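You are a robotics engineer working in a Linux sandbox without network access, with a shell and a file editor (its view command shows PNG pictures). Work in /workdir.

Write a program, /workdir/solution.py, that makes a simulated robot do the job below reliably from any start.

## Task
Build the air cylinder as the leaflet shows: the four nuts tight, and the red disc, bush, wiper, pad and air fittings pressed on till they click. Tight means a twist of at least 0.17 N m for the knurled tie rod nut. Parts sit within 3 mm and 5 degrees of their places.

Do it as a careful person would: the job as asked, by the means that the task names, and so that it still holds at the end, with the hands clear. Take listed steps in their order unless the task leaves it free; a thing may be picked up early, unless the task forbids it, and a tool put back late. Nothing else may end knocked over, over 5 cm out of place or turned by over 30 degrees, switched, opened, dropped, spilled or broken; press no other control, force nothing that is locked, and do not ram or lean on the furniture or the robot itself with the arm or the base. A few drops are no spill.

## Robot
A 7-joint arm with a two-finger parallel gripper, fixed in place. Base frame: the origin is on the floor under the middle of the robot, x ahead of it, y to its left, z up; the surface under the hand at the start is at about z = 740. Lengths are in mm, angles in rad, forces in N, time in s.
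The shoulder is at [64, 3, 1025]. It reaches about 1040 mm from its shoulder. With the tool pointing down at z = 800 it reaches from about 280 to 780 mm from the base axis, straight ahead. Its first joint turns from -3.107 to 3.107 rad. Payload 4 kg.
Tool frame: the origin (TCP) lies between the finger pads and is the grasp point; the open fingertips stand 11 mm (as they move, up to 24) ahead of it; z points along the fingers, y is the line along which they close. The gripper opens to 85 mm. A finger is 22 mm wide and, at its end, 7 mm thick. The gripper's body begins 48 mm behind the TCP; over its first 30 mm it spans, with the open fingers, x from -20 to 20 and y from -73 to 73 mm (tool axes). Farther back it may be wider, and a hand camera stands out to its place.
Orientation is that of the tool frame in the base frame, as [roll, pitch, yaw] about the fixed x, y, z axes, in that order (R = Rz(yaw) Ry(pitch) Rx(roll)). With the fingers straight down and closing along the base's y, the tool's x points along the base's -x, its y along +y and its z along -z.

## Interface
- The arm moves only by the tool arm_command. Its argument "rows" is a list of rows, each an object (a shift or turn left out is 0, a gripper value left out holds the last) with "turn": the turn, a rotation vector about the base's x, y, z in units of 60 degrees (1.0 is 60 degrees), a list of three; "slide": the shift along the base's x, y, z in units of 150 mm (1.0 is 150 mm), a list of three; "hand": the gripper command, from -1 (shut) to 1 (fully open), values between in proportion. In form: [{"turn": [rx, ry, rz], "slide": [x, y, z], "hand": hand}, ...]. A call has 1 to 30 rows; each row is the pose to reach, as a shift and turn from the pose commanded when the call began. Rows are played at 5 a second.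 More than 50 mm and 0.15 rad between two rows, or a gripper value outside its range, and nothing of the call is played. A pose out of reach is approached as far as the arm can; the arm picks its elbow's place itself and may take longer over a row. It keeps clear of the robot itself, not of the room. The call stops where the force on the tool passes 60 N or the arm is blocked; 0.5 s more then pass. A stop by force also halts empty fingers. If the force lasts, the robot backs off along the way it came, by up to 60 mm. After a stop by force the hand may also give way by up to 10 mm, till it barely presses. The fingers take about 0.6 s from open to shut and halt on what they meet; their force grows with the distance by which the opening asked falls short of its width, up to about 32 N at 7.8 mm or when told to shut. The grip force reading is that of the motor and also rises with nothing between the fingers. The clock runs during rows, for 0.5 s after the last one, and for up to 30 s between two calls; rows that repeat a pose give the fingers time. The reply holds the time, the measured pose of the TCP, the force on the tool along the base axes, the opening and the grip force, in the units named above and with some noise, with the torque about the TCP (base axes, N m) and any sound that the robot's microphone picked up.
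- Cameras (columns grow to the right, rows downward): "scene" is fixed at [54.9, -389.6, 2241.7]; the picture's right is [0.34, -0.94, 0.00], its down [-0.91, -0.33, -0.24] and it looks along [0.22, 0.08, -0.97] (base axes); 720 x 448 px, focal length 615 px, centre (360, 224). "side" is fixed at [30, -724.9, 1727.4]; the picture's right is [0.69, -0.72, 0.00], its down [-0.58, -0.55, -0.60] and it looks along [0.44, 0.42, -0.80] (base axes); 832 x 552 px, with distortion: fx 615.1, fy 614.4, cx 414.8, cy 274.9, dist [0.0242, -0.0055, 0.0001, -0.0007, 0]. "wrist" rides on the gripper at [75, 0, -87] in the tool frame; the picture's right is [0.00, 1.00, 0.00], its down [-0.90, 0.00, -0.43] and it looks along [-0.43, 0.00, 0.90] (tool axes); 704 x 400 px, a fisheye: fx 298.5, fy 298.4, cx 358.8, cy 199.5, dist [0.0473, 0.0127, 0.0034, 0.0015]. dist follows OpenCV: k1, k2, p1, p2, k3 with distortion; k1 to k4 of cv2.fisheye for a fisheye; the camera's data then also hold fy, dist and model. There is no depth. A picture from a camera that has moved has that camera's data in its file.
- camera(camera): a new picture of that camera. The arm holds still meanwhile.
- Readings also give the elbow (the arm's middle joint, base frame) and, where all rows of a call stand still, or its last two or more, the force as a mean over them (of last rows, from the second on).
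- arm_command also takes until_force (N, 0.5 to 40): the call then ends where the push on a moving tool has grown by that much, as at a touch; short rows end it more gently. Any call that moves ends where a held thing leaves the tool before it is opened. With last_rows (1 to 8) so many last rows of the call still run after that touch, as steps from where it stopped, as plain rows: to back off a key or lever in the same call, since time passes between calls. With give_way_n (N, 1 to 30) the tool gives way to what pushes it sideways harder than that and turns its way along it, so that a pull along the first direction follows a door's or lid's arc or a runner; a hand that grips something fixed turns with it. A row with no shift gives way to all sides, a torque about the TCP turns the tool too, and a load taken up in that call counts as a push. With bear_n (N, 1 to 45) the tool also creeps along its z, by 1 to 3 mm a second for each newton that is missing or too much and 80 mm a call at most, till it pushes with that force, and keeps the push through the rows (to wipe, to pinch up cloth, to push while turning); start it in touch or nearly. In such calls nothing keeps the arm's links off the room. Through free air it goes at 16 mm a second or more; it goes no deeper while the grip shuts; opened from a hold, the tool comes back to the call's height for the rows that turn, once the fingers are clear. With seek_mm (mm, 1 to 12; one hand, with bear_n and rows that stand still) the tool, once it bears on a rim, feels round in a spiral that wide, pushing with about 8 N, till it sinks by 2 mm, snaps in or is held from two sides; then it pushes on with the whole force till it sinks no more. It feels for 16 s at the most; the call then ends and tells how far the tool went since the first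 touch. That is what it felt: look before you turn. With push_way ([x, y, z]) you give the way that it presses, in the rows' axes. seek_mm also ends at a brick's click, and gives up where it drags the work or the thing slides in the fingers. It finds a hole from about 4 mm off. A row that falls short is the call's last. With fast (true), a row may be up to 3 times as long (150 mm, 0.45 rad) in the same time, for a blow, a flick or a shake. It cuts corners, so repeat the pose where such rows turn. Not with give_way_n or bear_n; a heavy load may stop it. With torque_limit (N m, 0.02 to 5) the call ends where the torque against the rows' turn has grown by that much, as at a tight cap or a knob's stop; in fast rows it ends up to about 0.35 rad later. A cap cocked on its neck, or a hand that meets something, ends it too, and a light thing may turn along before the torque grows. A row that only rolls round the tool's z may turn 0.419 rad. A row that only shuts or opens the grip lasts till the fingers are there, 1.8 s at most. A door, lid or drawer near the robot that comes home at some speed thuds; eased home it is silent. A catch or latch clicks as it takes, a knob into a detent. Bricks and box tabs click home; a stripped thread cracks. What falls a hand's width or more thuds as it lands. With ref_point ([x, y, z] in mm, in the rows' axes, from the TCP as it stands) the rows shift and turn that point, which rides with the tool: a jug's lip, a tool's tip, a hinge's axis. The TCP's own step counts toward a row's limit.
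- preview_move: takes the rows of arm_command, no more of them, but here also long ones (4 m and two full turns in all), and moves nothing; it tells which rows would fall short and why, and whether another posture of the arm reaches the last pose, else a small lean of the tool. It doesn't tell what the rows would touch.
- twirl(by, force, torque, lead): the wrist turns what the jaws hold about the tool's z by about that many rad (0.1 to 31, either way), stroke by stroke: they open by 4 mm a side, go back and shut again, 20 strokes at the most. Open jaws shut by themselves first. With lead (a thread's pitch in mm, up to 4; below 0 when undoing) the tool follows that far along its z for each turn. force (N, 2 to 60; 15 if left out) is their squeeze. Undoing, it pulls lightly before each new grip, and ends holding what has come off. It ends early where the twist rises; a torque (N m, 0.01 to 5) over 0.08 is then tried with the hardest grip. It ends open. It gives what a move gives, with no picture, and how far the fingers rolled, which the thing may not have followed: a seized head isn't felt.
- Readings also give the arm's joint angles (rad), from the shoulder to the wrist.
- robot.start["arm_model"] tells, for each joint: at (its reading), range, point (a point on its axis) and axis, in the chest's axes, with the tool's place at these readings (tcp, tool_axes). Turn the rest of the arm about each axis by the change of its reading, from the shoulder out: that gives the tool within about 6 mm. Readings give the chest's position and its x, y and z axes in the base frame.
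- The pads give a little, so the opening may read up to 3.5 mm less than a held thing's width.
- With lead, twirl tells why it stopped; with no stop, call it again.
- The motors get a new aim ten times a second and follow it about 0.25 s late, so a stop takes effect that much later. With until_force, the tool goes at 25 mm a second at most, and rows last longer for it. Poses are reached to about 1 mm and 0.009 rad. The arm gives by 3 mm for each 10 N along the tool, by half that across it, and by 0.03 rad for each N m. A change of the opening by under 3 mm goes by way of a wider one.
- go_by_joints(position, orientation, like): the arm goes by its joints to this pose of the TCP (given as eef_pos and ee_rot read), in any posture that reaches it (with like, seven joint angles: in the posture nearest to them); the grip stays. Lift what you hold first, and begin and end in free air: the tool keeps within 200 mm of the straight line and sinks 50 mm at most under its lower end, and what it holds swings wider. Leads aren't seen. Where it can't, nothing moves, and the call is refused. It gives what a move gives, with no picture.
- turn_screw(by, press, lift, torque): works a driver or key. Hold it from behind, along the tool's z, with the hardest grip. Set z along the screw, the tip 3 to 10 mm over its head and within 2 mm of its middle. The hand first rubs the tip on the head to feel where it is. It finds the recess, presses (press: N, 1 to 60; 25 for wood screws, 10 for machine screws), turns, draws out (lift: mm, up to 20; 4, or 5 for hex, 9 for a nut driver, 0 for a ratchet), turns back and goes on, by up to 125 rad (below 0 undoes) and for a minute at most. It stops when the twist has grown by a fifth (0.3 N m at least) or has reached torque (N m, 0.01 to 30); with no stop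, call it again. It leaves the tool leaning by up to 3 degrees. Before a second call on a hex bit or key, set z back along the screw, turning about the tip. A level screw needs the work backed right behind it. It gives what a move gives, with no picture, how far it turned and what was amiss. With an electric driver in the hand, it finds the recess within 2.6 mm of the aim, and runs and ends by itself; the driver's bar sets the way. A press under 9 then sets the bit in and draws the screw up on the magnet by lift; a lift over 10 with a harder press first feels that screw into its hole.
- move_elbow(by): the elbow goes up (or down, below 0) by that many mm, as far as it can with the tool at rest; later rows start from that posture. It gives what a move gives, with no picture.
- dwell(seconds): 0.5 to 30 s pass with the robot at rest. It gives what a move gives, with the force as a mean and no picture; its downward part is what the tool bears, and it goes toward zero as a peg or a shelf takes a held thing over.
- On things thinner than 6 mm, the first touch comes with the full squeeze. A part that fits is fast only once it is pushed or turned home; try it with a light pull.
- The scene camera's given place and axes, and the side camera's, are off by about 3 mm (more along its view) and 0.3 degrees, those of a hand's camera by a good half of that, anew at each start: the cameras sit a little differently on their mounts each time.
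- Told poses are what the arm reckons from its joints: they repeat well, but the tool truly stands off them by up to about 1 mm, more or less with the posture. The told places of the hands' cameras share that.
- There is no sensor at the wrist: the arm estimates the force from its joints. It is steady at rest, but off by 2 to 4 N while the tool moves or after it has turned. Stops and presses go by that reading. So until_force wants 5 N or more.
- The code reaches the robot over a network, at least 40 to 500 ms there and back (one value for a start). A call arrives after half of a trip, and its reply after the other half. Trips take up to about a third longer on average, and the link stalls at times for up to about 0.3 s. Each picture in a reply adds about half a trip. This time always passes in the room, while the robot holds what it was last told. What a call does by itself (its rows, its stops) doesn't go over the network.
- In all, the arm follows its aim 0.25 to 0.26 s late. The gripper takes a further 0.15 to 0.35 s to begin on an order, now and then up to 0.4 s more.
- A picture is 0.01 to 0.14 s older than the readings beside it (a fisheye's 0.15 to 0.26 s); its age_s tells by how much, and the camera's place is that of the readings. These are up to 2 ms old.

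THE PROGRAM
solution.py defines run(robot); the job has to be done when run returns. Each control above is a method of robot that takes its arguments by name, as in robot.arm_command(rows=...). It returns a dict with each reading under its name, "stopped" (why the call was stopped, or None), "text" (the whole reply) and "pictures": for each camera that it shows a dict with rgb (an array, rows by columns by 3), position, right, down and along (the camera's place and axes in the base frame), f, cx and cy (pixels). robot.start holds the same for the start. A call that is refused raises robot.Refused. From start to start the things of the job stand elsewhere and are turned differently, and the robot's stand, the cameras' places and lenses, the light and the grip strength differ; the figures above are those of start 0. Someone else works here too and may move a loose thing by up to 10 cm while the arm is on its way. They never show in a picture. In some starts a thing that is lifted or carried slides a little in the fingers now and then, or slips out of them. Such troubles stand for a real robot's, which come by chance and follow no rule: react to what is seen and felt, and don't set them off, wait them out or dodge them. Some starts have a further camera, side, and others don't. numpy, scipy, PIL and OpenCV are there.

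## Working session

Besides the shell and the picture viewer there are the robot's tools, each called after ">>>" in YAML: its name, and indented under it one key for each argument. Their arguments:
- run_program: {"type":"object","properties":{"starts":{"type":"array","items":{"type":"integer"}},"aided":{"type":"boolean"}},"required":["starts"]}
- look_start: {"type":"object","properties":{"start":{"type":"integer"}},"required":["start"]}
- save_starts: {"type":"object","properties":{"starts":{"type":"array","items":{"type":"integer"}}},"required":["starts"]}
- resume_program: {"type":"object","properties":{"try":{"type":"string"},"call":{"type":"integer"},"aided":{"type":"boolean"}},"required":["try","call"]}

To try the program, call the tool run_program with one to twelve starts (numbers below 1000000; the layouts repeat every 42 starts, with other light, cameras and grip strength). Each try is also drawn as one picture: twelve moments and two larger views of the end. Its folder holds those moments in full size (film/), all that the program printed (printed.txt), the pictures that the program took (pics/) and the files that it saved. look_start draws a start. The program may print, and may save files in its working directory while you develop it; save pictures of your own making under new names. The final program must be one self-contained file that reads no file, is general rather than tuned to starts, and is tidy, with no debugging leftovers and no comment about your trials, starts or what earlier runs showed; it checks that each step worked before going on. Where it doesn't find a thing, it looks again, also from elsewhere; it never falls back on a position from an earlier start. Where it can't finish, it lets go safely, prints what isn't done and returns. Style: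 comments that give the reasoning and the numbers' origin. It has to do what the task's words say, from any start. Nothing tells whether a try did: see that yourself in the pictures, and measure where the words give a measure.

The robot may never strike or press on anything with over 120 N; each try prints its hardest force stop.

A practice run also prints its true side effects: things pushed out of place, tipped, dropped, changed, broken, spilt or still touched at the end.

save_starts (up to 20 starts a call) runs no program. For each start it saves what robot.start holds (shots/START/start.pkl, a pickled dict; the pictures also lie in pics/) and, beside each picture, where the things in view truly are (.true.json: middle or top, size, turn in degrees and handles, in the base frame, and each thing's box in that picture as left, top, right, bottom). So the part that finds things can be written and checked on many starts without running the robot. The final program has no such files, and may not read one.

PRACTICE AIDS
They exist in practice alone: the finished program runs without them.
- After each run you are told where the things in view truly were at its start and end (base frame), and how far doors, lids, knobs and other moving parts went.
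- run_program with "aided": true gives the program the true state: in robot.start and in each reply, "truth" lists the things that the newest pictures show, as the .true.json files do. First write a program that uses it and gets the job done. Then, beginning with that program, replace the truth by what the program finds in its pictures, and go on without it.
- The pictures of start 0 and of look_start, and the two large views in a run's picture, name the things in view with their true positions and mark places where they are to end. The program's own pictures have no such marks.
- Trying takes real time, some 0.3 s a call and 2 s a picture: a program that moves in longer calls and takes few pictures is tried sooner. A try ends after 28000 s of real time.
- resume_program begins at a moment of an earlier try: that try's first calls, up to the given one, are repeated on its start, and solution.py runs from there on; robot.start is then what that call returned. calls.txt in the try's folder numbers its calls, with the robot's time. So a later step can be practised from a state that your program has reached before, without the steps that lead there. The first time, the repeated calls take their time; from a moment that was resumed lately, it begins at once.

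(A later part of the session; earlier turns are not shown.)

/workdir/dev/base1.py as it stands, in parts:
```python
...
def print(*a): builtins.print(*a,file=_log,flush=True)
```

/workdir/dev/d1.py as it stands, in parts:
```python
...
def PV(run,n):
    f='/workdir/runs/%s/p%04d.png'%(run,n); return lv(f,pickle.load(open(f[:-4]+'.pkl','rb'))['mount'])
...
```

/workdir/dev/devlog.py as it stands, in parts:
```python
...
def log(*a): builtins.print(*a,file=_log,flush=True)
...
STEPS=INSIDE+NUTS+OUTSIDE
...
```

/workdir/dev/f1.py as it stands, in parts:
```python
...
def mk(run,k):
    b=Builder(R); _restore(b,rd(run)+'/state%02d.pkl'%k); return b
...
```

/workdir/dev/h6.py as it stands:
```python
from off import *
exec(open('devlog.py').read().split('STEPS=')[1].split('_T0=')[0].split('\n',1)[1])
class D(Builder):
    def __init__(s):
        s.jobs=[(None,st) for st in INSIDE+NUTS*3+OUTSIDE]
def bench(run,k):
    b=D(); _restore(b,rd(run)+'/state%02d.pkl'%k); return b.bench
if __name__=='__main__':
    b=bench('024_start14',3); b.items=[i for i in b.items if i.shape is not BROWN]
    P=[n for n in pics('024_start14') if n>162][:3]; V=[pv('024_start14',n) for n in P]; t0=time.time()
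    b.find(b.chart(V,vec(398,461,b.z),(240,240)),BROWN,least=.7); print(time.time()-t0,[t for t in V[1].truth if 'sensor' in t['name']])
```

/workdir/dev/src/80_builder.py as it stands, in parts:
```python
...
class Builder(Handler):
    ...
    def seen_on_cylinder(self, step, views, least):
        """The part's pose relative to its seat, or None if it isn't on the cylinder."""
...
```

```bash
cd /workdir/dev && cat src/70_handler.py
```

```text
# ---------------------------------------------------------------------------------------------
# Looking round, picking up and putting down
# ---------------------------------------------------------------------------------------------

PLAY = 12.0  # the fingers open by so much more than a part's width
LINK = 50.0  # half the thickness of the arm


def pitch_of(held):
    """How far a held part's axis is turned from the hand's, about the closing line. Above 0,
    the camera is on the hand's lower side once the part is upright."""
    return np.arctan2(-held.axis[0], -held.axis[2])


def crowding(gap):
    """What it costs to pass things this closely. Fits are good to 2 mm, so more overlap is out."""
    return 0.25 * max(0, 7 - gap) + 6 * max(0, -gap) if gap > -2 else np.inf


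class Handler(Arm):
    """The arm together with what it has seen. `shape` is the part in the fingers, if any, and
    `held` its pose in the tool's frame."""

    def __init__(self, robot):
        super().__init__(robot)
        self.mount = np.zeros(12)
        self.bench = self.shape = self.held = self.picked_at = self.lost_at = None
        self.bad_grips = []

    def look(self):
        picture = self.call("camera", camera="wrist")["pictures"]["wrist"]
        return View(picture, self.tool, self.opening, self.mount)

    def overlook(self, bearing, radius, height=360):
        """The tool's pose from which the camera looks straight down on that place."""
        axes = hand_axes(bearing + np.pi / 2) @ rot([0, 0.445, 0])
        return Pose(self.polar(bearing, radius, BENCH + height) - axes @ CAMERA.pos, axes)

    def survey(self, radius):
        """Pictures along a half circle, 145 mm apart, so that every place shows in several."""
        views = []
        for bearing in np.radians(np.arange(-96, 97, 16)) * (1 if self.aim.pos[1] < 0 else -1):
            if self.bench:
                self.travel(self.made_safe(self.overlook(bearing, radius), hand_cloud(85)), 85)
            else:
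                self.follow(self.arc(self.overlook(bearing, radius)), 85)
            views.append(self.look())
        return views

    def get_bearings(self):
        """Finds the fixture, calibrates the camera on it, and charts the bench and the parts."""
        bearing = self.bearing(self.tool.pos)
        self.straighten(Pose(self.polar(bearing, 400, BENCH + 360), hand_axes(bearing + np.pi / 2)))
        for radius in (520, 440):
            views = self.survey(radius)
            self.mount[6:] = np.mean([view.offset for view in views], 0)
            chart = Chart(views, Pose([400, 0, BENCH]), (450, 800))
            score, fixture = chart.best(fixture_pattern, 130, 16, np.arange(-1.5, 1.51, 0.1))
            if score > 0.45:
                break
        else:
            raise Setback("the fixture was not found")
        yaws = self.bearing(fixture.pos) + vec(2.7, 1.4, 0, -1.4, -2.7)
        self.follow(self.arc(Pose(fixture.out(UP * 250), hand_axes(yaws[0]))))
        close = []
        for yaw in yaws:
            self.follow(self.arc(Pose(fixture.out(UP * 175), hand_axes(yaw))))
            close.append(self.look())
        fixture, self.mount, screws = calibrate(close, fixture, self.mount, False)
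        if screws < 6:
            raise Setback("the fixture's screws were not found")
        # Pictures can't tell the bench's height from the camera's; the lug's top (32) is felt.
        on_lug = fixture * Pose([0, PORT + 7, 32 + tip_ahead(0)], hand_axes(np.pi / 2))
        self.follow(self.arc(on_lug.backed(120)), 0)
        self.move(on_lug.backed(12), 25)
        if self.touch(on_lug.backed(-8)):
            fixture = fixture.shifted(UP * (self.tool.pos - on_lug.pos))
        self.move(on_lug.backed(120), 25)
        fixture, self.mount, _ = calibrate(close, fixture, self.mount, True)
        for view in views:
            view.remount(self.mount)
        self.bench = Bench(Pose(fixture.pos, rot(UP * heading(fixture.axes[:, 0]))), views)
        self.bench.tall.append(Solid(Pose(at_height(self.shoulder, BENCH)), [100], 0, 350))
        self.bench.take_stock(views)

    def cloud(self, opening):
        """Points of the hand and its load, which is taken as slid down to the fingertips."""
        if not self.shape:
            return hand_cloud(opening)
        slide = np.clip(self.shape.height - self.shape.tips - 12, 0, 15)
        return np.r_[hand_cloud(opening), self.held.out(self.shape.cloud - UP * slide)]

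    def made_safe(self, pose, cloud):
        """The pose, drawn into the arm's reach and raised until the cloud is 15 mm clear."""
        solids = self.bench.obstacles()
        for _ in range(40):
            points, wrist = pose.out(cloud), self.wrist(pose)
            if self.posture(pose, 0.06) is None and abs(self.radius(wrist) - 450) > 60:
                pose = pose.shifted(10 * level(self.bearing(wrist)) * np.sign(450 - self.radius(wrist)))
            elif min(gap_to(solids, points).min(), points[:, 2].min() - self.bench.z - 20,
                     gap_to(solids, self.links(pose)).min() - LINK) < 15:
                pose = pose.shifted(12 * UP)
            else:
                break
        return pose

    def drawn_out(self, pose, cloud):
        """The pose, drawn back along the fingers until the cloud is under no overhang."""
        for _ in range(12):
            gaps = [gap_to(self.bench.obstacles(under=z), pose.out(cloud)) for z in (0, 200)]
            if not np.any((gaps[1] < 4) & (gaps[0] > gaps[1] + 10)):
                break
            pose = pose.backed(10)
        return pose

    def travel(self, end, opening=None):
        """Goes over everything on the way, but no higher: a part that slips out falls less far."""
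        cloud = np.r_[self.cloud(self.opening), hand_cloud(opening or self.opening)]
        first, last = (self.drawn_out(pose, cloud) for pose in (self.aim, end))
        way, low = [first] + self.arc(last, first), min(first.pos[2], last.pos[2])
        if self.shape:
            way[1:-1] = [Pose(at_height(pose.pos, low), pose.axes) for pose in way[1:-1]]
        way = [self.made_safe(pose, cloud) for pose in way]
        need = ndimage.maximum_filter1d([pose.pos[2] for pose in way], 3)
        hump = np.minimum(np.maximum.accumulate(need), np.maximum.accumulate(need[::-1])[::-1])
        way = [self.made_safe(Pose(at_height(pose.pos, z), pose.axes), cloud)
               for pose, z in zip(way, hump)]
        poses = [self.aim]
        for pose in [first, *way, last, end]:
            if norm(pose.pos - poses[-1].pos) + norm(pose.turn_to(poses[-1])) > 1e-3:
                poses += self.line(pose, start=poses[-1])
        self.follow(poses[1:] or poses, opening)

    def tidy_elbow(self, allowed=110):
        """The elbow drifts sideways as the arm swings round, which costs reach."""
        sideways = level(self.bearing(self.wrist(self.tool)) + np.pi / 2)
        if abs((self.elbow - self.shoulder) @ sideways) > allowed:
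            bearing = self.bearing(self.tool.pos)
            pose = Pose(self.polar(bearing, 440, BENCH + 290), hand_axes(bearing))
            self.travel(pose)
            self.straighten(pose)

    def search_near(self, place, shape):
        """Looks round a place from three sides: on the head, on the base, and on the bench."""
        bench, views = self.bench, []
        bearing, radius = self.bearing(place), np.clip(self.radius(place), 380, 600)
        for side, out in ((-100, -50), (0, 70), (100, -50)):
            pose = self.overlook(bearing + side / radius, radius + out, 320)
            self.travel(self.made_safe(pose, hand_cloud(85)), 85)
            views.append(self.look())
        levels = [(bench.fixture.out(UP * height), (90, 110)) for height in (118, 32)
                  if norm(bench.fixture.into(place)[:2]) < 150]
        for centre, half in levels + [(at_height(place, bench.z), (240, 240))]:
            bench.screen(views, centre[2])
            if bench.missing(shape):
                bench.find(bench.chart(views, centre, half), shape, least=0.7)

    def search_bench(self, radius, _):
        views = self.survey(radius)
        self.bench.screen(views, self.bench.z)
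        self.bench.take_stock(views)

    def locate(self, shape):
        """A loose part of this shape. Where one is lost, looks where it was last, then over the
        whole bench, then round the fixture, then over the bench from nearer and from farther."""
        bench, near, wide = self.bench, self.search_near, self.search_bench
        if self.lost_at is not None or not bench.known(shape):
            for search, where in ((near, self.lost_at), (wide, 520), (near, bench.fixture.pos),
                                  (wide, 400), (wide, 600)):
                if where is not None and bench.missing(shape):
                    search(where, shape)
        self.lost_at = None
        if not bench.known(shape):
            raise Defeat(f"the {shape.name} is nowhere to be seen")
        return min(bench.known(shape), key=lambda item: (item.lying, norm(item.middle - self.tool.pos)))

    def hand_cost(self, tool, openings, solids, backs=(0,)):
        """The crowding of the hand at a pose and on its way there, or inf if it can't be there.
        The fingertips may come right down to the bench, the rest of the hand should not."""
        cloud = np.concatenate([hand_cloud(opening) for opening in openings])
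        points = np.array([tool.backed(back).out(cloud) for back in backs])
        heights = points[0, :, 2] - self.bench.z
        if heights.min() < -1 or any(self.posture(tool.backed(back)) is None for back in backs):
            return np.inf
        return crowding(min(gap_to(solids, points).min(), heights[cloud[:, 2] < -10].min() - 3,
                            gap_to(solids, self.links(tool)).min() - LINK - 10))

    def raising(self, item, tool):
        """Tool poses that stand the lying rod up while its heavy foot stays on the bench."""
        foot, turn, poses = item.pose.out(UP * 16), swing(item.pose.axis, UP), []
        for share in np.linspace(0, 1, 20)[1:]:
            rod = item.pose.turned(turn * share, foot)
            lift = self.bench.floor(foot)[2] + 4 * share - rod.pos[2] - ROD.lowest(rod.axis)
            poses.append(tool.turned(turn * share, foot).shifted(UP * lift))
        return poses

    def plan_grip(self, item, misfit_of):
        """The best grip, if any: one that suits the fitting, else one that comes near it, with
        room for the hand, little lean, little turning, and unlike those that have failed."""
        shape, choices = item.shape, []
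        for lean in np.radians([0, *range(9, 64, 6)]):
            for tool in [*item.grips(lean), *item.grips(-lean)] if lean else item.grips(0.0):
                misfit = misfit_of(tool.inverse() * item.pose, 0.06)
                cost = (12 + 6 * misfit) * (misfit > 0) + lean + 0.3 * norm(self.aim.turn_to(tool))
                cost += 3 * sum(norm(bad.pos - tool.pos) < 8 and abs(bad.axes[:, 1] @ tool.axes[:, 1])
                                > 0.93 for bad in self.bad_grips)
                if shape is ROD and item.lying and misfit:  # only carried: it must balance
                    cost += 0.3 * abs(item.pose.into(tool.out(UP * 17))[2] - ROD.balance) + 7 * lean
                choices.append((cost, misfit, tool))
        best, solids = (np.inf, None), self.bench.obstacles(item, 0)
        openings = shape.width, shape.width + PLAY
        for cost, misfit, tool in sorted(choices, key=lambda choice: choice[0]):
            if cost >= best[0]:
                break
            # Where there is room under a thin ring, the fingertips reach past it.
            for deeper in (2, 0) if shape.flat else (0,):
                grip = tool.backed(-deeper)
                total = cost + 0.8 * (not deeper) + self.hand_cost(grip, openings, solids, (0, 25, 60))
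                if shape is ROD and item.lying and not misfit and total < best[0]:
                    total += max(self.hand_cost(pose, openings[:1], solids)
                                 for pose in self.raising(item, grip)[::2])
                if total < best[0]:
                    best = total, grip
        return best[1]

    def make_room(self, item):
        """Takes the nearest neighbour of a part away, or else pushes the part itself."""
        def any_grip(*_):
            return 1.0
        cloud = item.pose.out(item.shape.cloud)
        gaps = {other: gap_to(other.solids, cloud).min() for other in self.bench.items}
        for other in sorted(gaps, key=gaps.get):
            if other is not item and gaps[other] < 35 and self.plan_grip(other, any_grip):
                self.pick(other, any_grip)
                return self.put_down()
        self.shove(item)
        self.miss(item, "can't be reached")

    def shove(self, item):
        """Pushes a part that the fingers can't get round toward the open, if there is a way."""
        bench, best = self.bench, (np.inf, None, None)
        solids, cloud = bench.obstacles(item), item.pose.out(item.shape.cloud) + 3 * UP
        for way in heading(bench.fixture.axes[:, 0]) + np.arange(16) * np.pi / 8:
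            push = level(way) * 70
            gaps = [gap_to(solids, cloud + push * share).min() for share in np.linspace(0, 1, 12)]
            if min(gaps) < min(gaps[0], 1) - 1.5 or not bench.open_mat(item.middle + push, 40):
                continue
            room = min(50, gap_to(solids, at_height(item.middle + push, bench.z + 4)))
            behind = item.middle + level(way) * (((cloud - item.middle) @ level(way)).min() - 11)
            for yaw in (way + np.pi / 2, way - np.pi / 2):
                for lean in [(x, y, 0) for x in (0, 0.5, -0.5) for y in (0, 0.5, -0.5)]:
                    start = Pose(at_height(behind, cloud[:, 2].min() + 8 * norm(lean)),
                                 hand_axes(yaw, lean)).backed(tip_ahead(0))
                    cost = norm(lean) - 0.05 * room + 0.01 * abs(self.radius(behind + push) - 480)
                    if cost < best[0]:
                        cost += max(self.hand_cost(start.shifted(push * share), [0], solids, (0, 45))
                                    for share in np.linspace(0, 1, 5))
                    if cost < best[0]:
                        best = cost, start, push
        _, start, push = best
        log('NOTE shove', best[0], push)  # DEV
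        if start:
            self.travel(start.backed(45), 0)
            self.touch(start)
            self.touch(self.aim.shifted(push), 8)
            self.touch(self.aim.backed(45), 10)

    def miss(self, item, why):
        self.bench.items.remove(item)
        self.lost_at = item.middle
        raise Setback(f"the {item.shape.name} {why}")

    def look_closer(self, item, views):
        view = self.look()
        self.bench.screen([view], item.middle[2])
        seen = self.bench.recheck(item, views + [view])
        if seen is None:
            self.bench.refuted.append(item)
            self.miss(item, "is not where it was")
        return seen, list(seen.views)

    def close_in(self, item, misfit_of):
        """Looks at a part from afar and from just before the grip; gives it and the grip. Seen
        aslant, a small lying part looks like an upright one, so it is first seen from above."""
        shape, views, pose = item.shape, [], None
        opening = shape.width + PLAY
        if item.lying and shape is not ROD:
            pose = self.overlook(self.bearing(item.middle), self.radius(item.middle), 200)
            self.travel(self.made_safe(pose, hand_cloud(opening)), opening)
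            item, views = self.look_closer(item, views)
        for count in range(7):
            grip = self.plan_grip(item, misfit_of)
            if grip is None:
                self.make_room(item)
                raise Setback(f"the {shape.name} is hemmed in")
            near = grip.backed(14 + (shape.width if item.lying else shape.height - shape.tips))
            slack = max(1, count - 2)  # some parts' fits keep wavering a little
            if count and (norm(pose.turn_to(near)) < 0.15 * slack
                          and norm(near.pos - pose.pos) < 6 * slack):
                return item, grip
            pose = near if count else self.made_safe(near.backed(70), hand_cloud(opening))
            if count and norm(self.aim.turn_to(pose)) < 0.3:
                self.move(pose, 30)
            else:
                self.travel(pose, opening)
            item, views = self.look_closer(item, views)
        self.miss(item, "can't be made out")

    def pick(self, item, misfit_of):
        item, grip = self.close_in(item, misfit_of)
        shape, before = item.shape, self.aim
        trouble = self.touch(grip) and norm(grip.pos - self.tool.pos) > 2.5
        if not trouble:
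            # Well short of the width gives the full force, and the fingers don't snap shut on a
            # slip. On a lying part the pads may cover its widest band.
            self.set_opening(shape.width - 14)
            trouble = not shape.width - 3.5 < self.opening < 2 * shape.radius + 2.5
        if trouble:
            self.bad_grips.append(grip)
            self.set_opening(shape.width + PLAY)
            self.move(before)
            self.miss(item, "could not be got between the fingers")
        self.bench.items.remove(item)
        self.shape, self.held = shape, squeezed(shape, self.tool.inverse() * item.pose)
        self.picked_at = item.middle
        log('HELD', shape.name, self.held.pos, 'pitch %.3f' % pitch_of(self.held))  # DEV
        if shape is ROD and item.lying and not misfit_of(self.held):
            self.follow(self.raising(item, self.aim))
        else:
            self.move(self.aim.backed(30), 15)

    def check_hold(self):
        """Measures the held part's pose anew. It may be where it was gripped, have slid down, or
        have turned as well. The freer a fit, the better it scores by chance, so it must win by
        more. The rod's long outline leaves little to chance."""
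        shape, view, tool = self.shape, self.look(), self.tool
        pose, pads = tool * self.held, tool.out(UP * (tip_ahead(shape.width) - 3))
        drops = -np.outer(np.arange(-6, shape.height - shape.tips), UP)
        turned = [pose.turned(tool.axes[:, 1] * pitch, pads)
                  for pitch in np.arange(-6, 7) * min(0.08, 2.5 / shape.height)]
        anywhere = np.concatenate([drops[::2] + x * tool.axes[:, 0] for x in range(-8, 9)])
        fits = []
        for guesses, shifts, spread, tilt, lead in (([pose], drops[6:7], (1, 0.3, 0.3), 0.004, 0),
                                                    ([pose], drops[8:], (0.3, 0.3, 2), 0.004, 0.12),
                                                    (turned, anywhere, (4, 0.3, 4), 0.1, 0.3)):
            guess = best_guess(shape, guesses, shifts, [view], True)
            fit = refine(shape, guess, [view], spread, tilt, (2.5, 1.5), tool.axes)
            score = likeness(shape, fit, [view], cluttered=True)[0]
            fits.append((score - lead * (0.4 if shape is ROD else 1), tool.inverse() * fit))
        log('  hold', shape.name, *['| %s %.2f s=%.2f' % ((p.pos - self.held.pos).round(1), pitch_of(p) - pitch_of(self.held), s) for s, p in fits], 'NOTE' * int(np.argmax([s for s, _ in fits])))  # DEV
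        score, held = max(fits, key=lambda fit: fit[0])
        if score < 0.25:
            self.put_down()
            raise Setback(f"the {shape.name} hangs askew in the fingers")
        self.held = held

    def ways_down(self):
        """(cost, lean of the hand) for putting the held part down, the best first. Let go at half
        the slant that would topple it, it comes to stand; else it is laid on its side."""
        shape, pitch = self.shape, pitch_of(self.held)
        toppling = np.arctan2(shape.bands[0][1], shape.balance)
        lying = np.arccos(shape.attitudes()[:2][-1][2])
        leans = np.clip([pitch, pitch - np.sign(pitch) * lying, *np.linspace(-1, 1, 13)], -1, 1)
        slants = abs(pitch - leans)
        return sorted(zip(np.where(slants < toppling / 2, 10 * slants / toppling,
                                   12 + 10 * abs(slants - lying)), leans))

    def free_place(self):
        """A tool pose that has the held part on free mat, within easy reach and away from the
        bench's edge. A part that is laid down lies crosswise, as suits a leaning grip."""
        bench, shape, solids = self.bench, self.shape, self.bench.obstacles()
        spots = bench.fixture.out([(x, y, 0) for x in range(-240, 400, 20) for y in range(-600, 600, 20)])
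        room = np.minimum(gap_to(solids, spots + 4 * UP), gap_to(bench.tall, spots + 90 * UP) - 20)
        cost = (np.maximum(0, shape.radius + 60 - room) + 0.03 * norm(spots - self.tool.pos)
                + np.maximum(0, abs(self.radius(spots) - 470) - 120 * np.cos(pitch_of(self.held)) ** 2)
                + 30 * ~bench.open_mat(spots, 130) + 1e3 * ~bench.open_mat(spots, 50 + shape.radius))
        best = np.inf, None
        for way_cost, lean in self.ways_down():
            for k in np.argsort(cost)[:60:4] if way_cost < best[0] else []:
                for yaw in np.arange(12) * np.pi / 6:
                    axes = hand_axes(yaw, [0, lean, 0])
                    part = shape.resting(spots[k], axes @ self.held.axis)
                    tool = Pose(part.pos - axes @ self.held.pos, axes)
                    tips = tool.out([(x, 0, tip_ahead(shape.width)) for x in (-11, 11)])
                    tool = tool.shifted(UP * max(0, bench.z - tips[:, 2].min()))
                    total = (way_cost + 0.05 * cost[k] + 0.3 * norm(self.aim.turn_to(tool))
                             + 3 * abs(part.axis @ level(self.bearing(spots[k]))))
                    if total < best[0]:
                        total += self.hand_cost(tool, [shape.width + PLAY], solids, (0, 60))
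                        total += crowding(gap_to(solids, (tool * self.held).out(shape.cloud)).min() - 15)
                    if total < best[0]:
                        best = total, tool
        if best[1] is None:
            raise Defeat(f"there is no room to put the {shape.name} down")
        return best[1]

    def put_down(self):
        place = self.free_place()
        self.travel(place.shifted(UP * 35))
        self.touch(place.shifted(-UP * 6))
        shape = self.shape
        self.bench.items.append(Item(shape, self.bench.nearest_rest(shape, self.tool * self.held), []))
        self.let_go()
        self.move(self.aim.backed(shape.height - shape.tips + 15), 25)

    def let_go(self):
        self.set_opening(self.shape.width + PLAY - 2)
        self.shape = self.held = None


def squeezed(shape, held):
    """A part's pose in the hand once the flat pads have centred and squared it. A round part's
    y is laid along the closing line."""
    point = held.out(UP * (shape.tips + shape.grip[1]) / 2)
    held = held.turned(swing(held.axis, held.axis * [1, 0, 1]), point).shifted([0, -point[1], 0])
    if (shape.flat or shape is BARREL) and held.axis[2] > 0:  # these fit either way up
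        held = held.turned(vec(0, np.pi, 0), held.out(UP * shape.height / 2))
    if shape.round:
        held.axes = rot([0, np.arctan2(held.axis[0], held.axis[2]), 0])
    return held
```

```bash
cd /workdir/dev && cat src/80_builder.py
```

```text
# ---------------------------------------------------------------------------------------------
# Building the cylinder
# ---------------------------------------------------------------------------------------------

class Step:
    """One part's way into the cylinder. Heights are those of its foot over the bench: hover is
    clear of all that it must pass, at entry the fit gets close, at release it is let go, and at
    seat it is home. Parts that go deep down the rod are let go where the palm nearly meets the
    rod's end, and slide the rest."""

    def __init__(self, shape, hover, entry, release, seat, spot=(0, 0), pitches=(-0.1, 0.1),
                 swerve=0):
        self.shape, self.spot, self.pitches, self.swerve = shape, spot, pitches, swerve
        self.hover, self.entry, self.release, self.seat = hover, entry, release, seat

    def misfit(self, held, margin=0.0):
        """0 if the part can be fitted as it is held, else the more, the worse the grip."""
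        pitch = pitch_of(held)
        if self.shape is HEAD and held.axes[0, 1] < -0.5:
            return 0.1  # the camera would end toward the robot, where the last joint stops
        if self.shape is ROD and held.into(UP * 17)[2] < ROD.tips - 3:
            return 1.0  # held so low, the hand would meet the tie rods
        return max(0, self.pitches[0] + margin - pitch, pitch + margin - self.pitches[1])


# The leaflet's order. The rod's end is at 164, its shoulder at 149, the tie rods' ends at 131.
INSIDE = [Step(SEAL, 140, 42, 35, 32), Step(ROD, 128, 42, 27, 27, pitches=(-1.2, 1.2)),
          Step(BLUE, 174, 100, 96, 48), Step(BROWN, 174, 100, 96, 56), Step(RED, 174, 149, 96, 62),
          Step(YELLOW, 174, 149, 95, 70), Step(BARREL, 174, 70, 45, 36), Step(HEAD, 174, 123, 94, 94)]
NUTS = [Step(NUT, 140, 131, 125, 118, spot) for spot in TIE_RODS]
# These are let go 4 mm short and then pressed home: the jolt of a click in a stiff grip can spring
# the part below. The base's port is beside the head, so that fitting comes in aslant from outside.
OUTSIDE = [Step(BUSH, 174, 149, 118, 114), Step(WIPER, 174, 149, 142, 138),
           Step(PAD, 174, 164, 155, 151), Step(FITTING, 130, 118, 112, 109, (0, -PORT), (-0.65, 0.65)),
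           Step(FITTING, 70, 32, 26, 23, (0, PORT), (0.28, 0.7), 25)]
CLICKING = (RED, BUSH, WIPER, PAD, FITTING)
SET_DOWN = (SEAL, ROD, HEAD, NUT)  # these are lowered until they are felt to rest


class Builder(Handler):
    """`way_out` is the place to which the hand goes back from its work on the cylinder. `holds`
    keeps for each fitted part how it was gripped: the tool's pose, and its own in the tool."""

    def __init__(self, robot):
        super().__init__(robot)
        self.way_out, self.holds, self.pulled_off = None, {}, set()
        self.jobs = [(action, step) for action, steps in (
            (self.fit, INSIDE + NUTS), (self.tighten, NUTS), (self.retighten, NUTS),
            (self.fit, OUTSIDE)) for step in steps]

    def build(self):
        """Tries each job until it works, putting right what each setback leaves."""
        failures, upset = Counter(), False
        while self.jobs:
            job = action, step = self.jobs[0]
            self.begin(action, step, upset)  # DEV
            try:
                if upset:
                    self.recover(step)
                action(step)
                self.jobs.remove(job)
                upset = False
            except Setback as setback:
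                log('SETBACK', setback)  # DEV
                failures[job] += 1
                upset = True
                if failures[job] == 10:
                    raise

    def recover(self, step):
        """Finds out whether the part is still held. If it fell over its place, it may be on."""
        self.set_opening(self.opening_asked)
        if self.shape and self.opening < self.shape.width - 6:
            here = self.tool.out(self.held.pos)
            back = self.picked_at - here  # a slip is told up to a second late
            self.lost_at = here + unit(back) * min(norm(back) / 2, 140) * (self.way_out is None)
            self.withdraw()
            if norm(self.place(step, 0).into(here)[:2]) < 30 and self.inspect(step, 0.45):
                self.lost_at = None
                self.note_built(step)

    def note_built(self, step):
        self.bench.built[step] = Item(step.shape, self.place(step, step.seat), [])

    def fit(self, step):
        """Puts a part in and sees to it that it is home. The click tells that, or the height at
        which it was felt to stop; what has slid or been screwed down is looked at."""
        shape = step.shape
        if step not in self.bench.built:
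            self.fetch(step)
            self.insert(step)
            self.note_built(step)
            if shape is NUT:
                self.run_down(step, step.release)
            self.withdraw()
            if shape in (SEAL, ROD, HEAD):
                return
            if self.loose() and not self.pops:
                self.press_home(step, 0)
        for attempt in range(8):
            self.withdraw()
            if self.pops:
                self.undo()
            if shape in CLICKING and not self.loose():
                return
            off = self.inspect(step, 0.25)
            if off is None and not shape.bore:  # what is threaded on the rod can't have got away
                self.lost_at = self.bench.built.pop(step).middle
                raise Setback(f"the {shape.name} has fallen off")
            if shape not in CLICKING and (off is None or is_home(off)):
                return
            if shape in (BLUE, BROWN):
                self.coax_ring(step, off, attempt % 2 == 1)
            elif shape is NUT:
                self.reach_nut(step, step.seat + off.pos[2])
                self.run_down(step, step.seat + off.pos[2])
            else:
                self.press_home(step, attempt + 1)
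        raise Setback(f"the {shape.name} does not go home")

    def fetch(self, step):
        """Gets the part into the fingers as the step needs it. One that is far off or lies on its
        side is first moved to a handier place."""
        for _ in range(5):
            if not self.shape:
                self.tidy_elbow()
                self.pick(self.locate(step.shape), step.misfit)
            if not step.misfit(self.held):
                return
            self.put_down()
        raise Setback(f"no fitting grip was found on the {step.shape.name}")

    def place(self, step, height):
        """The part's pose on its way in. The head's lug points away from the base's."""
        return self.bench.fixture * Pose([*step.spot, height], rot(-UP * np.pi / 2))

    def choose_yaw(self, step):
        """The hand's yaw for putting a part in: square to the fixture, between the tie rods."""
        if not step.shape.round:
            return 0

        def cost(yaw):
            tool = self.carrying(step, step.release, yaw)
            reach = self.posture(self.carrying(step, step.hover, yaw)) is not None
            return (self.hand_cost(tool, [step.shape.width + PLAY], self.bench.solids(), (0, 30))
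                    + 0.1 * self.turning(tool) if reach else np.inf)
        yaws = heading(self.bench.fixture.axes[:, 0]) + np.pi / 2 * np.arange(-1, 3)
        yaw = min(yaws, key=cost)
        if cost(yaw) == np.inf:
            self.put_down()
            raise Setback(f"the {step.shape.name} can't be put in as it is held")
        return yaw

    def carrying(self, step, height, yaw):
        """The tool's pose that has the held part upright at this height over its place."""
        place = self.place(step, height)
        tool = place * self.held.inverse()
        return tool.turned(UP * (yaw - yaw_and_lean(tool.axes)[0]) * step.shape.round, place.pos)

    def foot(self):
        return self.tool.out(self.held.pos)[2] - self.bench.z

    def insert(self, step):
        """Lowers the held part into its place. Where it meets a rim, the hand feels round."""
        yaw, snaps = self.choose_yaw(step), self.snaps
        aside = self.bench.fixture.axes[:, 1] * step.swerve
        self.way_out = None
        self.travel(self.carrying(step, step.hover, yaw).shifted(aside))
        self.check_hold()
        if step.misfit(self.held):
            raise Setback(f"the {step.shape.name} has turned in the fingers")
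        self.way_out = self.aim.pos
        self.move(self.carrying(step, step.hover - 3, yaw).shifted(aside))
        above = self.carrying(step, step.entry + 3, yaw)
        if not self.touch(above):
            self.settle(above)
        goal = self.carrying(step, step.release - 5 * (step.shape in SET_DOWN), yaw)
        self.touch(goal, step=3)
        for force in (6, 6, 6, 9, 12, 12):
            log('  foot %.1f' % self.foot(), self.place(step, 0).into(self.tool.out(self.held.pos))[:2])  # DEV
            if self.opening < step.shape.width - 6:
                raise Setback(f"the {step.shape.name} slipped out of the fingers")
            if self.snaps > snaps or self.foot() < step.release + 2.5:
                self.holds[step] = self.tool.shifted(UP * (step.seat - self.foot())), self.held
                return
            if not self.feel_for_hole(goal.axes):
                break
            self.touch(Pose(at_height(self.tool.pos, goal.pos[2]), goal.axes), force, 3)
        self.move(self.carrying(step, max(self.foot(), step.entry) + 5, yaw), 10)
        self.back_out()
        self.put_down()  # a new grip may be truer
        raise Setback(f"the {step.shape.name} does not go in")

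    def back_out(self):
        if self.way_out is not None:
            self.move(Pose(self.way_out, self.aim.axes), 25)
            self.way_out = None

    def withdraw(self):
        if self.shape:
            self.let_go()
        self.back_out()

    def reach_nut(self, step, foot):
        self.tidy_elbow()
        pos = self.place(step, foot + NUT.tips + tip_ahead(NUT.width)).pos
        pose = Pose(pos, hand_axes(self.bearing(pos) + 2.6))
        self.travel(pose.backed(25), NUT.width + 8)
        self.way_out = self.aim.pos
        if self.touch(pose):
            self.withdraw()
            raise Setback("the fingers did not get round a nut")

    def run_down(self, step, foot):
        """Spins a nut down until it just meets the head. Tightened alone, it would tilt the head.
        The strokes use nearly all of the last joint's range; the thread's pitch is 1.25 mm."""
        pos, yaw = self.aim.pos, self.coordinates(self.aim)[3]
        first, last = self.bearing(pos) + vec(2.85, -2.85)
        sink = 1.25 / (2 * np.pi)
        left = (min(foot, step.release) - step.seat) / sink
        self.shape = self.held = None
        while left > 0.3:
            self.set_opening(NUT.width - 10)
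            if self.opening < NUT.width - 4:
                self.set_opening(NUT.width + 7)
                break
            turn = np.clip(yaw - last, 0, left)
            self.spin([Pose(pos - UP * sink * a, hand_axes(yaw - a))
                       for a in np.linspace(0, turn, int(turn / 0.42) + 2)[1:]])
            pos, yaw, left = pos - UP * sink * turn, yaw - turn, left - turn
            self.set_opening(NUT.width + 7)
            if left > 0.3:
                back = min(first - yaw, left)
                self.spin([Pose(pos, hand_axes(yaw + a))
                           for a in np.linspace(0, back, int(back / 0.42) + 2)[1:]])
                yaw += back

    def spin(self, poses):
        if not self.play(poses + poses[-1:], fast=True):
            raise Setback(f"the wrist did not get round ({self.stopped})")

    def tighten(self, step):
        """Turns a nut until the wrist feels 0.19 N m. A weak grip slips at little more, and may
        do so before that is felt; three goes are more than the thread has left."""
        for _ in range(3):
            self.reach_nut(step, step.seat)
            self.twirl(by=7, force=60, torque=0.19, lead=1.25)
            tight = "rose to the torque" in self.stopped
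            self.withdraw()
            if tight:
                return
        print("A nut is down and was turned with the hardest grip, but its twist was not felt.")

    def retighten(self, step):
        """Each nut takes some load off those before it, so all are gone over again, with the
        hardest grip, until the fingers slip on the knurl."""
        self.reach_nut(step, step.seat)
        self.set_opening(0)
        gripped = abs(self.opening - NUT.width) < 3.5
        self.play(self.line(self.aim.turned(-1.2 * UP, self.aim.pos)))
        self.set_opening(NUT.width + 8)
        self.withdraw()
        if not gripped:
            raise Setback("the fingers did not get hold of a nut")

    def fingertips(self, step):
        """The poses, and the opening, with which the fingertips rest on a part that is home. They
        stand astride the rod. Deep down they lean out over a tie rod, so that the palm passes
        the rod's end; at the base's port they lean away from the head."""
        shape, poses = step.shape, []
        opening = max(21, 2 * shape.bore - 2) if shape.bore else 0
        ways, lean, out = np.arange(4) * np.pi / 2, 0, 0
        if shape in (RED, YELLOW):
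            ways, lean, out, opening = ways + np.pi / 4, 0.5, 11, 22
        elif step.swerve:
            ways, lean, out = [np.pi / 2], 0.4, 3
        for way in ways:
            for side in (1, -1) if lean else (1,):
                axes = hand_axes(way + np.pi * (side < 0), [0, side * lean, 0])
                top = vec(*step.spot, step.seat + shape.height) + out * level(way)
                corner = axes @ [11 * side * bool(lean), 0, tip_ahead(opening)]
                poses.append(self.bench.fixture * Pose(top - corner, axes))
        poses = [p for p in poses if all(self.posture(p.backed(b)) is not None for b in (0, 90))]
        return sorted(poses, key=self.turning), opening

    def press_home(self, step, attempt):
        """Presses on a part from above, harder and harder if a click is to come."""
        if step.shape is WIPER and step in self.pulled_off:
            # A loose bush may hang on the wiper, and it clicks only if it is pushed itself.
            self.pulled_off.remove(step)
            self.grip_again(OUTSIDE[0])
            self.touch(self.aim.shifted(-6 * UP), 8, 2)
            self.withdraw()
            if self.pops or not self.loose():
                return
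        poses, opening = self.fingertips(step)
        if not poses:
            raise Defeat(f"the {step.shape.name} is out of reach for pressing")
        pose = poses[attempt % len(poses)]
        self.travel(pose.backed(45), opening)
        self.settle(pose.backed(45))
        self.way_out = self.aim.pos
        self.touch(pose.shifted(UP * 4))
        for force in (8, 14, 24) if step.shape in CLICKING else (8,):
            self.touch(pose.shifted(-UP * 0.7 * force), force, 2)  # the arm gives 0.6 mm per N
            log('  pressed', force, (self.tool.pos - pose.pos))  # DEV
            if self.pops or not self.loose():
                break
        self.play([pose.shifted(UP * 4)])

    def loose(self):
        """How many of the parts that must click are in their places but not fast."""
        return max(0, sum(step.shape in CLICKING for step in self.bench.built) - self.snaps + self.pops)

    def undo(self):
        """A part that has sprung loose looks as before, and clicks again only once it has been
        right off. So the parts are pulled off, the last first, until one comes without a pop."""
        for step in OUTSIDE[::-1]:
            if step in self.bench.built and self.loose():
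                if self.shape:
                    self.put_down()
                self.pull_off(step)
        if self.loose():
            print("Not done: the red disc may have sprung loose, and is out of reach.")
        self.snaps, self.pops = self.snaps - self.pops + self.loose(), 0
        raise Setback("a part keeps springing loose")

    def grip_again(self, step):
        grip, held = self.holds[step]
        away = grip.shifted(self.bench.fixture.axes @ [0, step.swerve, step.hover - step.seat])
        self.travel(away, step.shape.width + PLAY)
        self.way_out = away.pos
        self.touch(grip.shifted(UP * 15))
        self.settle(grip.shifted(UP * 15))
        self.touch(grip.shifted(UP * 1.5))  # clear of the part below
        self.set_opening(step.shape.width - 14)
        self.shape, self.held, self.picked_at = step.shape, held.backed(1.5), grip.pos

    def pull_off(self, step):
        self.grip_again(step)
        del self.bench.built[step]
        self.pulled_off.add(step)
        if (self.fit, step) not in self.jobs:
            self.jobs.insert(0, (self.fit, step))
        self.move(self.aim.shifted(UP * (step.entry + 3 - step.seat)), 4)
        self.back_out()

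    def seen_on_cylinder(self, step, views, least):
        """The part's pose relative to its seat, or None if it isn't on the cylinder."""
        shape, seat = step.shape, self.place(step, step.seat)
        top = step.seat + shape.height
        posts = [(spot, 4.5, 131) for spot in TIE_RODS] + [((0, 0), 8.5, 164)] * (step.seat > 32)
        for view in views:
            for spot, radius, end in posts:
                if end > top:
                    view.hide(self.bench.fixture.out(np.r_[circle(radius, top, spot)[0],
                                                           circle(radius, end, spot)[0]]))
        guess = best_guess(shape, [seat], np.outer(np.arange(step.hover - step.seat), UP), views, True)
        if shape in (BLUE, BROWN):
            tilted = [seat.turned(level(a + np.pi / 2) * tilt, seat.pos).shifted(level(a) * out)
                      for a in np.arange(12) * np.pi / 6 for tilt, out in ((0.3, 1.5), (0.35, 4), (0, 5))]
            guess = best_guess(shape, [guess] + tilted, np.outer(range(0, 13, 2), UP), views, True)
            pose = refine(shape, guess, views, (3, 3, 3), 0.1)
        else:
            pose = refine(shape, guess, views, (0.5, 0.5, 5), 0.02)
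        score = likeness(shape, pose, views, cluttered=True)[0]
        log('  seen', shape.name, len(views), seat.into(pose.pos), 'tilt %.1f' % np.degrees(angle_between(pose.axis, UP)), 's %.2f' % score)  # DEV
        return pose.shifted(-seat.pos) if score > least else None

    def inspect(self, step, least):
        """Looks for the part on the cylinder; unless it is plainly home, from two sides."""
        views = [self.look()]
        off = self.seen_on_cylinder(step, views, least)
        if off is None or not is_home(off):
            yaw = self.coordinates(self.aim)[3]
            yaw -= np.pi / 2 * np.sign(yaw - self.bearing(self.aim.pos))
            self.travel(Pose(self.place(step, 215).pos, hand_axes(yaw)), 70)
            off = self.seen_on_cylinder(step, views + [self.look()], least)
        return off

    def leaning_tips(self, side, radius, height, edge):
        """The pose for reaching down beside the rod from the fixture's +y or -y side: the shut
        fingers lean so that the palm passes the rod's end. It puts the tips' lowest edge (-1) or
        their innermost (1) at that radius and height."""
        axes = hand_axes(0, [-0.64 * side, 0, 0])
        point = axes @ [0, 7 * side * edge, tip_ahead(0)]
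        return self.bench.fixture * Pose(vec(0, side * radius, height) - point, axes)

    def coax_ring(self, step, off, press):
        """A ring that falls onto the piston's hub may hang there askew. The rod is turned so that
        the side that juts out faces a gap between the tie rods, and that side is pushed in;
        or else the high side opposite is pressed down."""
        shape, fixture = step.shape, self.bench.fixture
        way = fixture.axes.T @ (off.out(UP * shape.height / 2) + 6 * off.axis)
        side = np.sign(way[1])
        turn = wrap(side * np.pi / 2 - heading(way))
        if abs(turn) > 0.25:
            grip = fixture * Pose(UP * 158, hand_axes(-turn))
            self.travel(grip.backed(45), ROD.width + PLAY)
            self.touch(grip)
            self.set_opening(ROD.width - 5)
            self.move(grip.turned(UP * turn, grip.pos))
            self.set_opening(ROD.width + PLAY)
            self.move(self.aim.backed(45))
        if press:
            end = self.leaning_tips(-side, 20, step.seat + shape.height - 2, -1)
            start = end.shifted(UP * 24)
        else:
            rim = off.out(UP * shape.height / 2)[2] - shape.radius * norm(off.axis[:2])
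            end = self.leaning_tips(side, shape.radius - 1.5, step.seat + max(rim, 3), 1)
            start = end.shifted(fixture.axes[:, 1] * side * 12)
        self.travel(start.backed(50), 0)
        self.move(start.backed(10), 20)
        self.touch(start)
        self.touch(end)
        self.follow(self.line(start) + self.line(start.backed(50), start=start))
        self.travel(fixture * Pose(UP * 205, hand_axes(0)), 70)

    def stand_back(self):
        """Puts down whatever is still held, if need be on the spot, and takes the hand clear."""
        try:
            if self.shape:
                self.back_out()
                self.put_down()
        except (Setback, Defeat):
            self.way_out = self.aim.pos
            self.touch(Pose(at_height(self.aim.pos, self.bench.z), self.aim.axes))
        self.withdraw()
        bearing = self.bearing(self.tool.pos)
        self.travel(Pose(self.polar(bearing, 400, BENCH + 340), hand_axes(bearing)), 85)


def is_home(off):
    return norm(off.pos[:2]) < 2 and off.pos[2] < 3 and angle_between(off.axis, UP) < 0.18


def run(robot):
    builder = Builder(robot)
    try:
        builder.get_bearings()
        builder.build()
    except (Setback, Defeat) as trouble:
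        print(f"Stopped: {trouble}.")
        left = Counter(f"{action.__name__} {step.shape.name}" for action, step in builder.jobs)
        print("Not done: " + ", ".join(f"{job} ({count})" for job, count in left.items()) + ".")
    try:
        if builder.bench:
            builder.stand_back()
    except (Setback, Defeat) as trouble:
        print(f"The hand could not be taken clear: {trouble}.")
```

```bash
cd /workdir/dev && cat devlog.py x9.py d1.py ed.py f1.py
```

```text
# dev-only logging
import builtins, pickle, time as _time
np.set_printoptions(precision=2,suppress=True,linewidth=200)
_log=open('log.txt','w')
def log(*a): builtins.print(*a,file=_log,flush=True)
_STD=('time_s','eef_pos','ee_rot','contact_force','torque','opening','grip_force','joint angles','elbow','chest','joints allow','mean force','hardest press','stops so far')
_call=Arm.call; NCALL=[0]; CUR=[None]
def _logged(self,control,**k):
    r=_call(self,control,**k); NCALL[0]+=1
    if control!='camera':
        y,l=yaw_and_lean(self.tool.axes)
        log('  #%d'%NCALL[0],control if control!='arm_command' else len(k['rows']),' '.join('%s=%s'%(a[:5],b) for a,b in k.items() if a not in('rows','like','position','orientation','push_way')),r['eef_pos'],'y%.2f l%.2f %.2f'%(y,l[0],l[1]),'F',r['contact_force'],'o',r['opening'],r['grip_force'],'el %d'%((self.elbow-self.shoulder)@level(self.bearing(self.wrist(self.tool))+np.pi/2)),'t',r['time_s'],r['stopped'] or '',[l for l in r['text'].split('\n') if not l.startswith(_STD) and l!=r['stopped']] or '')
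    else:
        from PIL import Image
        log('  #%d pic'%NCALL[0])
        p=dict(r['pictures'][k['camera']]); p['pose']=(self.tool.pos,self.tool.axes,self.opening); p['truth']=r.get('truth'); p['mount']=self.mount.copy()
        p['held']=self.shape and (self.shape.name,self.held.pos,self.held.axes); p['fixture']=self.bench and (self.bench.fixture.pos,self.bench.fixture.axes); p['step']=CUR[0] and (INSIDE+NUTS+OUTSIDE).index(CUR[0])
        Image.fromarray(p.pop('rgb')).save('p%04d.png'%NCALL[0],compress_level=1); pickle.dump(p,open('p%04d.pkl'%NCALL[0],'wb'))
        ts=[t for t in r.get('truth') or [] if CUR[0] and CUR[0].shape.name in t['name']]
        if ts:
            t=min(ts,key=lambda t:norm((t['centre']-self.tool.pos)[:2]))
            log('    TRUTH',t['centre'],'fix',self.bench.fixture.into(np.array(t['centre']))[:2].round(1),'foot',t['foot_top_z'][0]-740,'tilt',t['tilt'],'yaw',t['yaw'])
    return r
Arm.call=_logged
STEPS=INSIDE+NUTS+OUTSIDE
def _state(b):
    P=lambda p:p and (p.pos,p.axes)
    S=lambda s:(P(s.pose),s.half)
    return dict(mount=b.mount,fixture=P(b.bench.fixture),leaflet=P(b.bench.leaflet),mat=b.bench.mat,low=[S(s) for s in b.bench.low],tall=[S(s) for s in b.bench.tall],items=[(i.shape.name,P(i.pose)) for i in b.bench.items],opening=b.opening_asked,to_do=[0]*len(b.jobs))
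def _restore(b,d):
    if isinstance(d,str): d=pickle.load(open(d,'rb'))
    P=lambda p:p and Pose(*p)
    S=lambda s:Solid(P(s[0]),s[1][:-1],-s[1][-1],s[1][-1]); N={s.name:s for s in PARTS}
    b.mount,b.opening_asked=d['mount'],d['opening']; e=b.bench=Bench.__new__(Bench)
    e.fixture,e.leaflet,e.mat=P(d['fixture']),P(d['leaflet']),d['mat']; e.z=e.fixture.pos[2]; e.low=[S(s) for s in d['low']]; e.tall=[S(s) for s in d['tall'][:6]]
    e.items=[Item(N[k],P(p),[]) for k,p in d['items']]; e.built={}; e.refuted=[]; e.first_items=[]; e.first_views=[]
    while len(b.jobs)>len(d['to_do'])+4*('left' in d and len(d['to_do'])>5): b.note_built(b.jobs.pop(0)[1])
    b.snaps=b.loose()
_T0=_time.time()
def _ins(self,action,step,upset):
    CUR[0]=step; n=25-len(self.jobs)
    if not upset: pickle.dump(_state(self),open('state%02d.pkl'%n,'wb')); log('JOB',n,action.__name__,step.shape.name,'after call',NCALL[0],'real %.0f'%(_time.time()-_T0))
Builder.begin=_ins

# dev: let go mid-carry, to exercise the recovery
_rng=[None]; _dropped=set(); _in_insert=[False]
_follow=Arm.follow; _insert=Builder.insert; _build=Builder.build
def _ins2(self,step):
    if _rng[0] is None: _rng[0]=np.random.default_rng(int(abs(self.bench.fixture.pos[0])*1e4)+SEED)
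    if step not in _dropped:
        _dropped.add(step); _in_insert[0]=_rng[0].random()<(P_IN if step in INSIDE else 1)
    return _insert(self,step)
def _fol(self,poses,opening=None):
    if not _in_insert[0]: return _follow(self,poses,opening)
    _in_insert[0]=False; poses=poses[:26]; k=int(len(poses)*_rng[0].uniform(.35,.9)); poses=(poses+poses[-1:]*4)[:k+5]
    rows=[{"slide":((p.pos-self.aim.pos)/150).tolist(),"turn":(self.aim.turn_to(p)/(np.pi/3)).tolist(),"hand":(self.shape.width+8 if i>=k else self.opening_asked)/42.5-1} for i,p in enumerate(poses)]
    self.call('arm_command',rows=rows); self._forget_aim()
    log('DROP',self.shape.name,self.bench.fixture.into(poses[min(k+1,len(poses)-1)].out(self.held.pos)).round())
    raise Setback('dropped on purpose')
def _bld(self):
    while self.jobs:
        try: _build(self)
        except (Defeat,Setback) as e:
            step=self.jobs[0][1]; log('GIVEUP',step.shape.name,e)
            if step in INSIDE: raise
            self.jobs=[j for j in self.jobs if j[1] is not step]; step.shape.count-=1
            if self.shape: self.put_down()
            self.bench.items=[i for i in self.bench.items if i.shape is not step.shape or self.bench.missing(step.shape)>=0 or any(norm(i.middle-f.middle)<15 for f in self.bench.first_items)]
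Arm.follow=_fol; Builder.insert=_ins2; Builder.build=_bld
Builder.retighten=Builder.tighten=lambda s,step:None
SEED=0; P_IN=.35
from h6 import *
import re
def after_drop(run,job):
    j=[x for x in re.split(r'\n(?=JOB)',open('/workdir/runs/%s/log.txt'%run).read()) if x.startswith('JOB %d '%job)][0]; j=j[j.index('DROP'):]
    return [int(n) for n in re.findall(r'#(\d+) pic',j)],j
def PV(run,n):
    f='/workdir/runs/%s/p%04d.png'%(run,n); return lv(f,pickle.load(open(f[:-4]+'.pkl','rb'))['mount'])
def BE(run,k):
    b=D(); from h6 import _restore; _restore(b,'/workdir/runs/%s/state%02d.pkl'%(run,k)); return b.bench
CASES={'bush':('041_start27',20,BUSH,(442,245,753)),'blue':('041_start29',2,BLUE,(485,411,751)),'fit':('041_start30',24,FITTING,(510,-113,757)),'seal':('041_start22',0,SEAL,(544,-20,769)),'seal2':('041_start1',0,SEAL,(451,349,810)),'barrel':('041_start5',6,BARREL,(424,30,833))}
if __name__=='__main__':
    ims=[]
    for k,(run,job,sh,c) in CASES.items():
        N,j=after_drop(run,job); print(k,re.findall(r'   find %s (.*)'%sh.name,j)[:4],re.findall(r'  recheck .* (tilt.*)',j)[:3])
        V=[PV(run,n) for n in N[:8]]; V=[v for v in V if v.sees(v.project(vec(*c)))]; v=min(V,key=lambda v:norm(v.pos-c))
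        h=int(50*300/norm(v.pos-c)); ims.append(cv2.resize(draw(v,[],vec(*c),h,150/h),(300,300)))
    Image.fromarray(np.vstack([np.hstack(ims[:3]),np.hstack(ims[3:])])).save('/tmp/b.png')
def sub(f,a,b):
    f='/workdir/dev/'+f; s=open(f).read(); assert s.count(a)==1,(f,a,s.count(a)); open(f,'w').write(s.replace(a,b))
def between(f,a,b,new):
    f='/workdir/dev/'+f; s=open(f).read(); i=s.index(a); j=s.index(b,i) if b else len(s); open(f,'w').write(s[:i]+new+s[j:])
G,V,A,S,C,F,B,H,U=['src/'+n+'.py' for n in '10_geom 20_view 30_arm 45_shapes 50_chart 55_fixture 60_bench 70_handler 80_builder'.split()]
from h6 import *
from h6 import _restore
class R:
    start=pickle.load(open('/workdir/shots/22/start.pkl','rb'))
def dense(opening):
    pts=[(x,*yz) for half,o in finger_prisms(opening) for x in np.linspace(-half,half,9) for a,b in zip(o,np.roll(o,1,0)) for yz in np.linspace(a,b,int(norm(b-a)/2.5)+1,endpoint=False)]
    h=hand_cloud(opening); return np.r_[vec(*pts),h[h[:,2]<-71]]
def mk(run,k):
    b=Builder(R); _restore(b,rd(run)+'/state%02d.pkl'%k); return b
if __name__=='__main__':
  for run in ('030_start1','030_start10','030_start23','030_start31'):
    for k,s in ((4,INSIDE[4]),(5,INSIDE[5]),(6,INSIDE[6]),(20,OUTSIDE[0]),(21,OUTSIDE[1]),(21,OUTSIDE[3]),(21,OUTSIDE[4])):
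        b=mk(run,k); P,o=b.fingertips(s); c=dense(o); S=b.bench.solids()
        print(run,s.shape.name,[round(float(min(gap_to(S,q.out(c)).min() for q in [p.backed(x) for x in range(0,46,5)]+[p.backed(45).shifted(UP*z) for z in range(0,80,5)])),1) for p in P])
```

```bash
cd /workdir/dev && cat h6.py && grep -h "seen piston rod" ../runs/041_start*/log.txt; cat > fp.py <<'E'
# false positives of seen_on_cylinder: pictures taken while the part is NOT on
from d1 import *
from f1 import mk
import glob,sys
out={}
for run in ['040_start%d'%n for n in (8,11,15,19,20,21,24,25,26)]+['039_start%d'%n for n in (4,6,7,9)]:
    J=re.split(r'\n(?=JOB)',open('/workdir/runs/%s/log.txt'%run).read())
    for job,tests in ((2,[3,4,5]),(3,[4,5,6]),(5,[6]),(6,[7]),(8,[9,10,11,12,14]),(11,[12,13,14,15,16])):
        j=[x for x in J if x.startswith('JOB %d '%job)][0]
        m=re.findall(r'#(\d+) pic\n(?:    TRUTH.*\n)?  seen',j)
        if not m: continue
        b=mk(run,job+1)
        for t in tests:
            v=PV(run,int(m[-1])); L=[]
            import h6
            s=STEPS[t]
            for least in (0.25,0.35,0.45,0.55,0.65):
                if b.seen_on_cylinder(s,[v],least) is None: break
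            out.setdefault((job,t,s.shape.name),[]).append(least)
for k,v in out.items(): print(k,v)
E
python fp.py 2>&1 | grep -v "^  seen" | tail -30
```

```text
from off import *
exec(open('devlog.py').read().split('STEPS=')[1].split('_T0=')[0].split('\n',1)[1])
class D(Builder):
    def __init__(s):
        s.jobs=[(None,st) for st in INSIDE+NUTS*3+OUTSIDE]
def bench(run,k):
    b=D(); _restore(b,rd(run)+'/state%02d.pkl'%k); return b.bench
if __name__=='__main__':
    b=bench('024_start14',3); b.items=[i for i in b.items if i.shape is not BROWN]
    P=[n for n in pics('024_start14') if n>162][:3]; V=[pv('024_start14',n) for n in P]; t0=time.time()
    b.find(b.chart(V,vec(398,461,b.z),(240,240)),BROWN,least=.7); print(time.time()-t0,[t for t in V[1].truth if 'sensor' in t['name']])
  seen piston rod 1 [-1.39 -0.2  -2.93] tilt 1.0 s 0.45
  seen piston rod 1 [-1.64 -0.24 -5.23] tilt 1.3 s 0.45
  seen piston rod 1 [-0.75 -0.74  1.02] tilt 0.8 s 0.39
  seen piston rod 2 [  0.09  -0.07 -11.  ] tilt 0.1 s 0.48
  seen piston rod 1 [-0.09  0.62 -0.08] tilt 0.4 s 0.39
Traceback (most recent call last):
  File "/workdir/dev/fp.py", line 16, in <module>
    s=STEPS[t]
      ^^^^^
NameError: name 'STEPS' is not defined
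```

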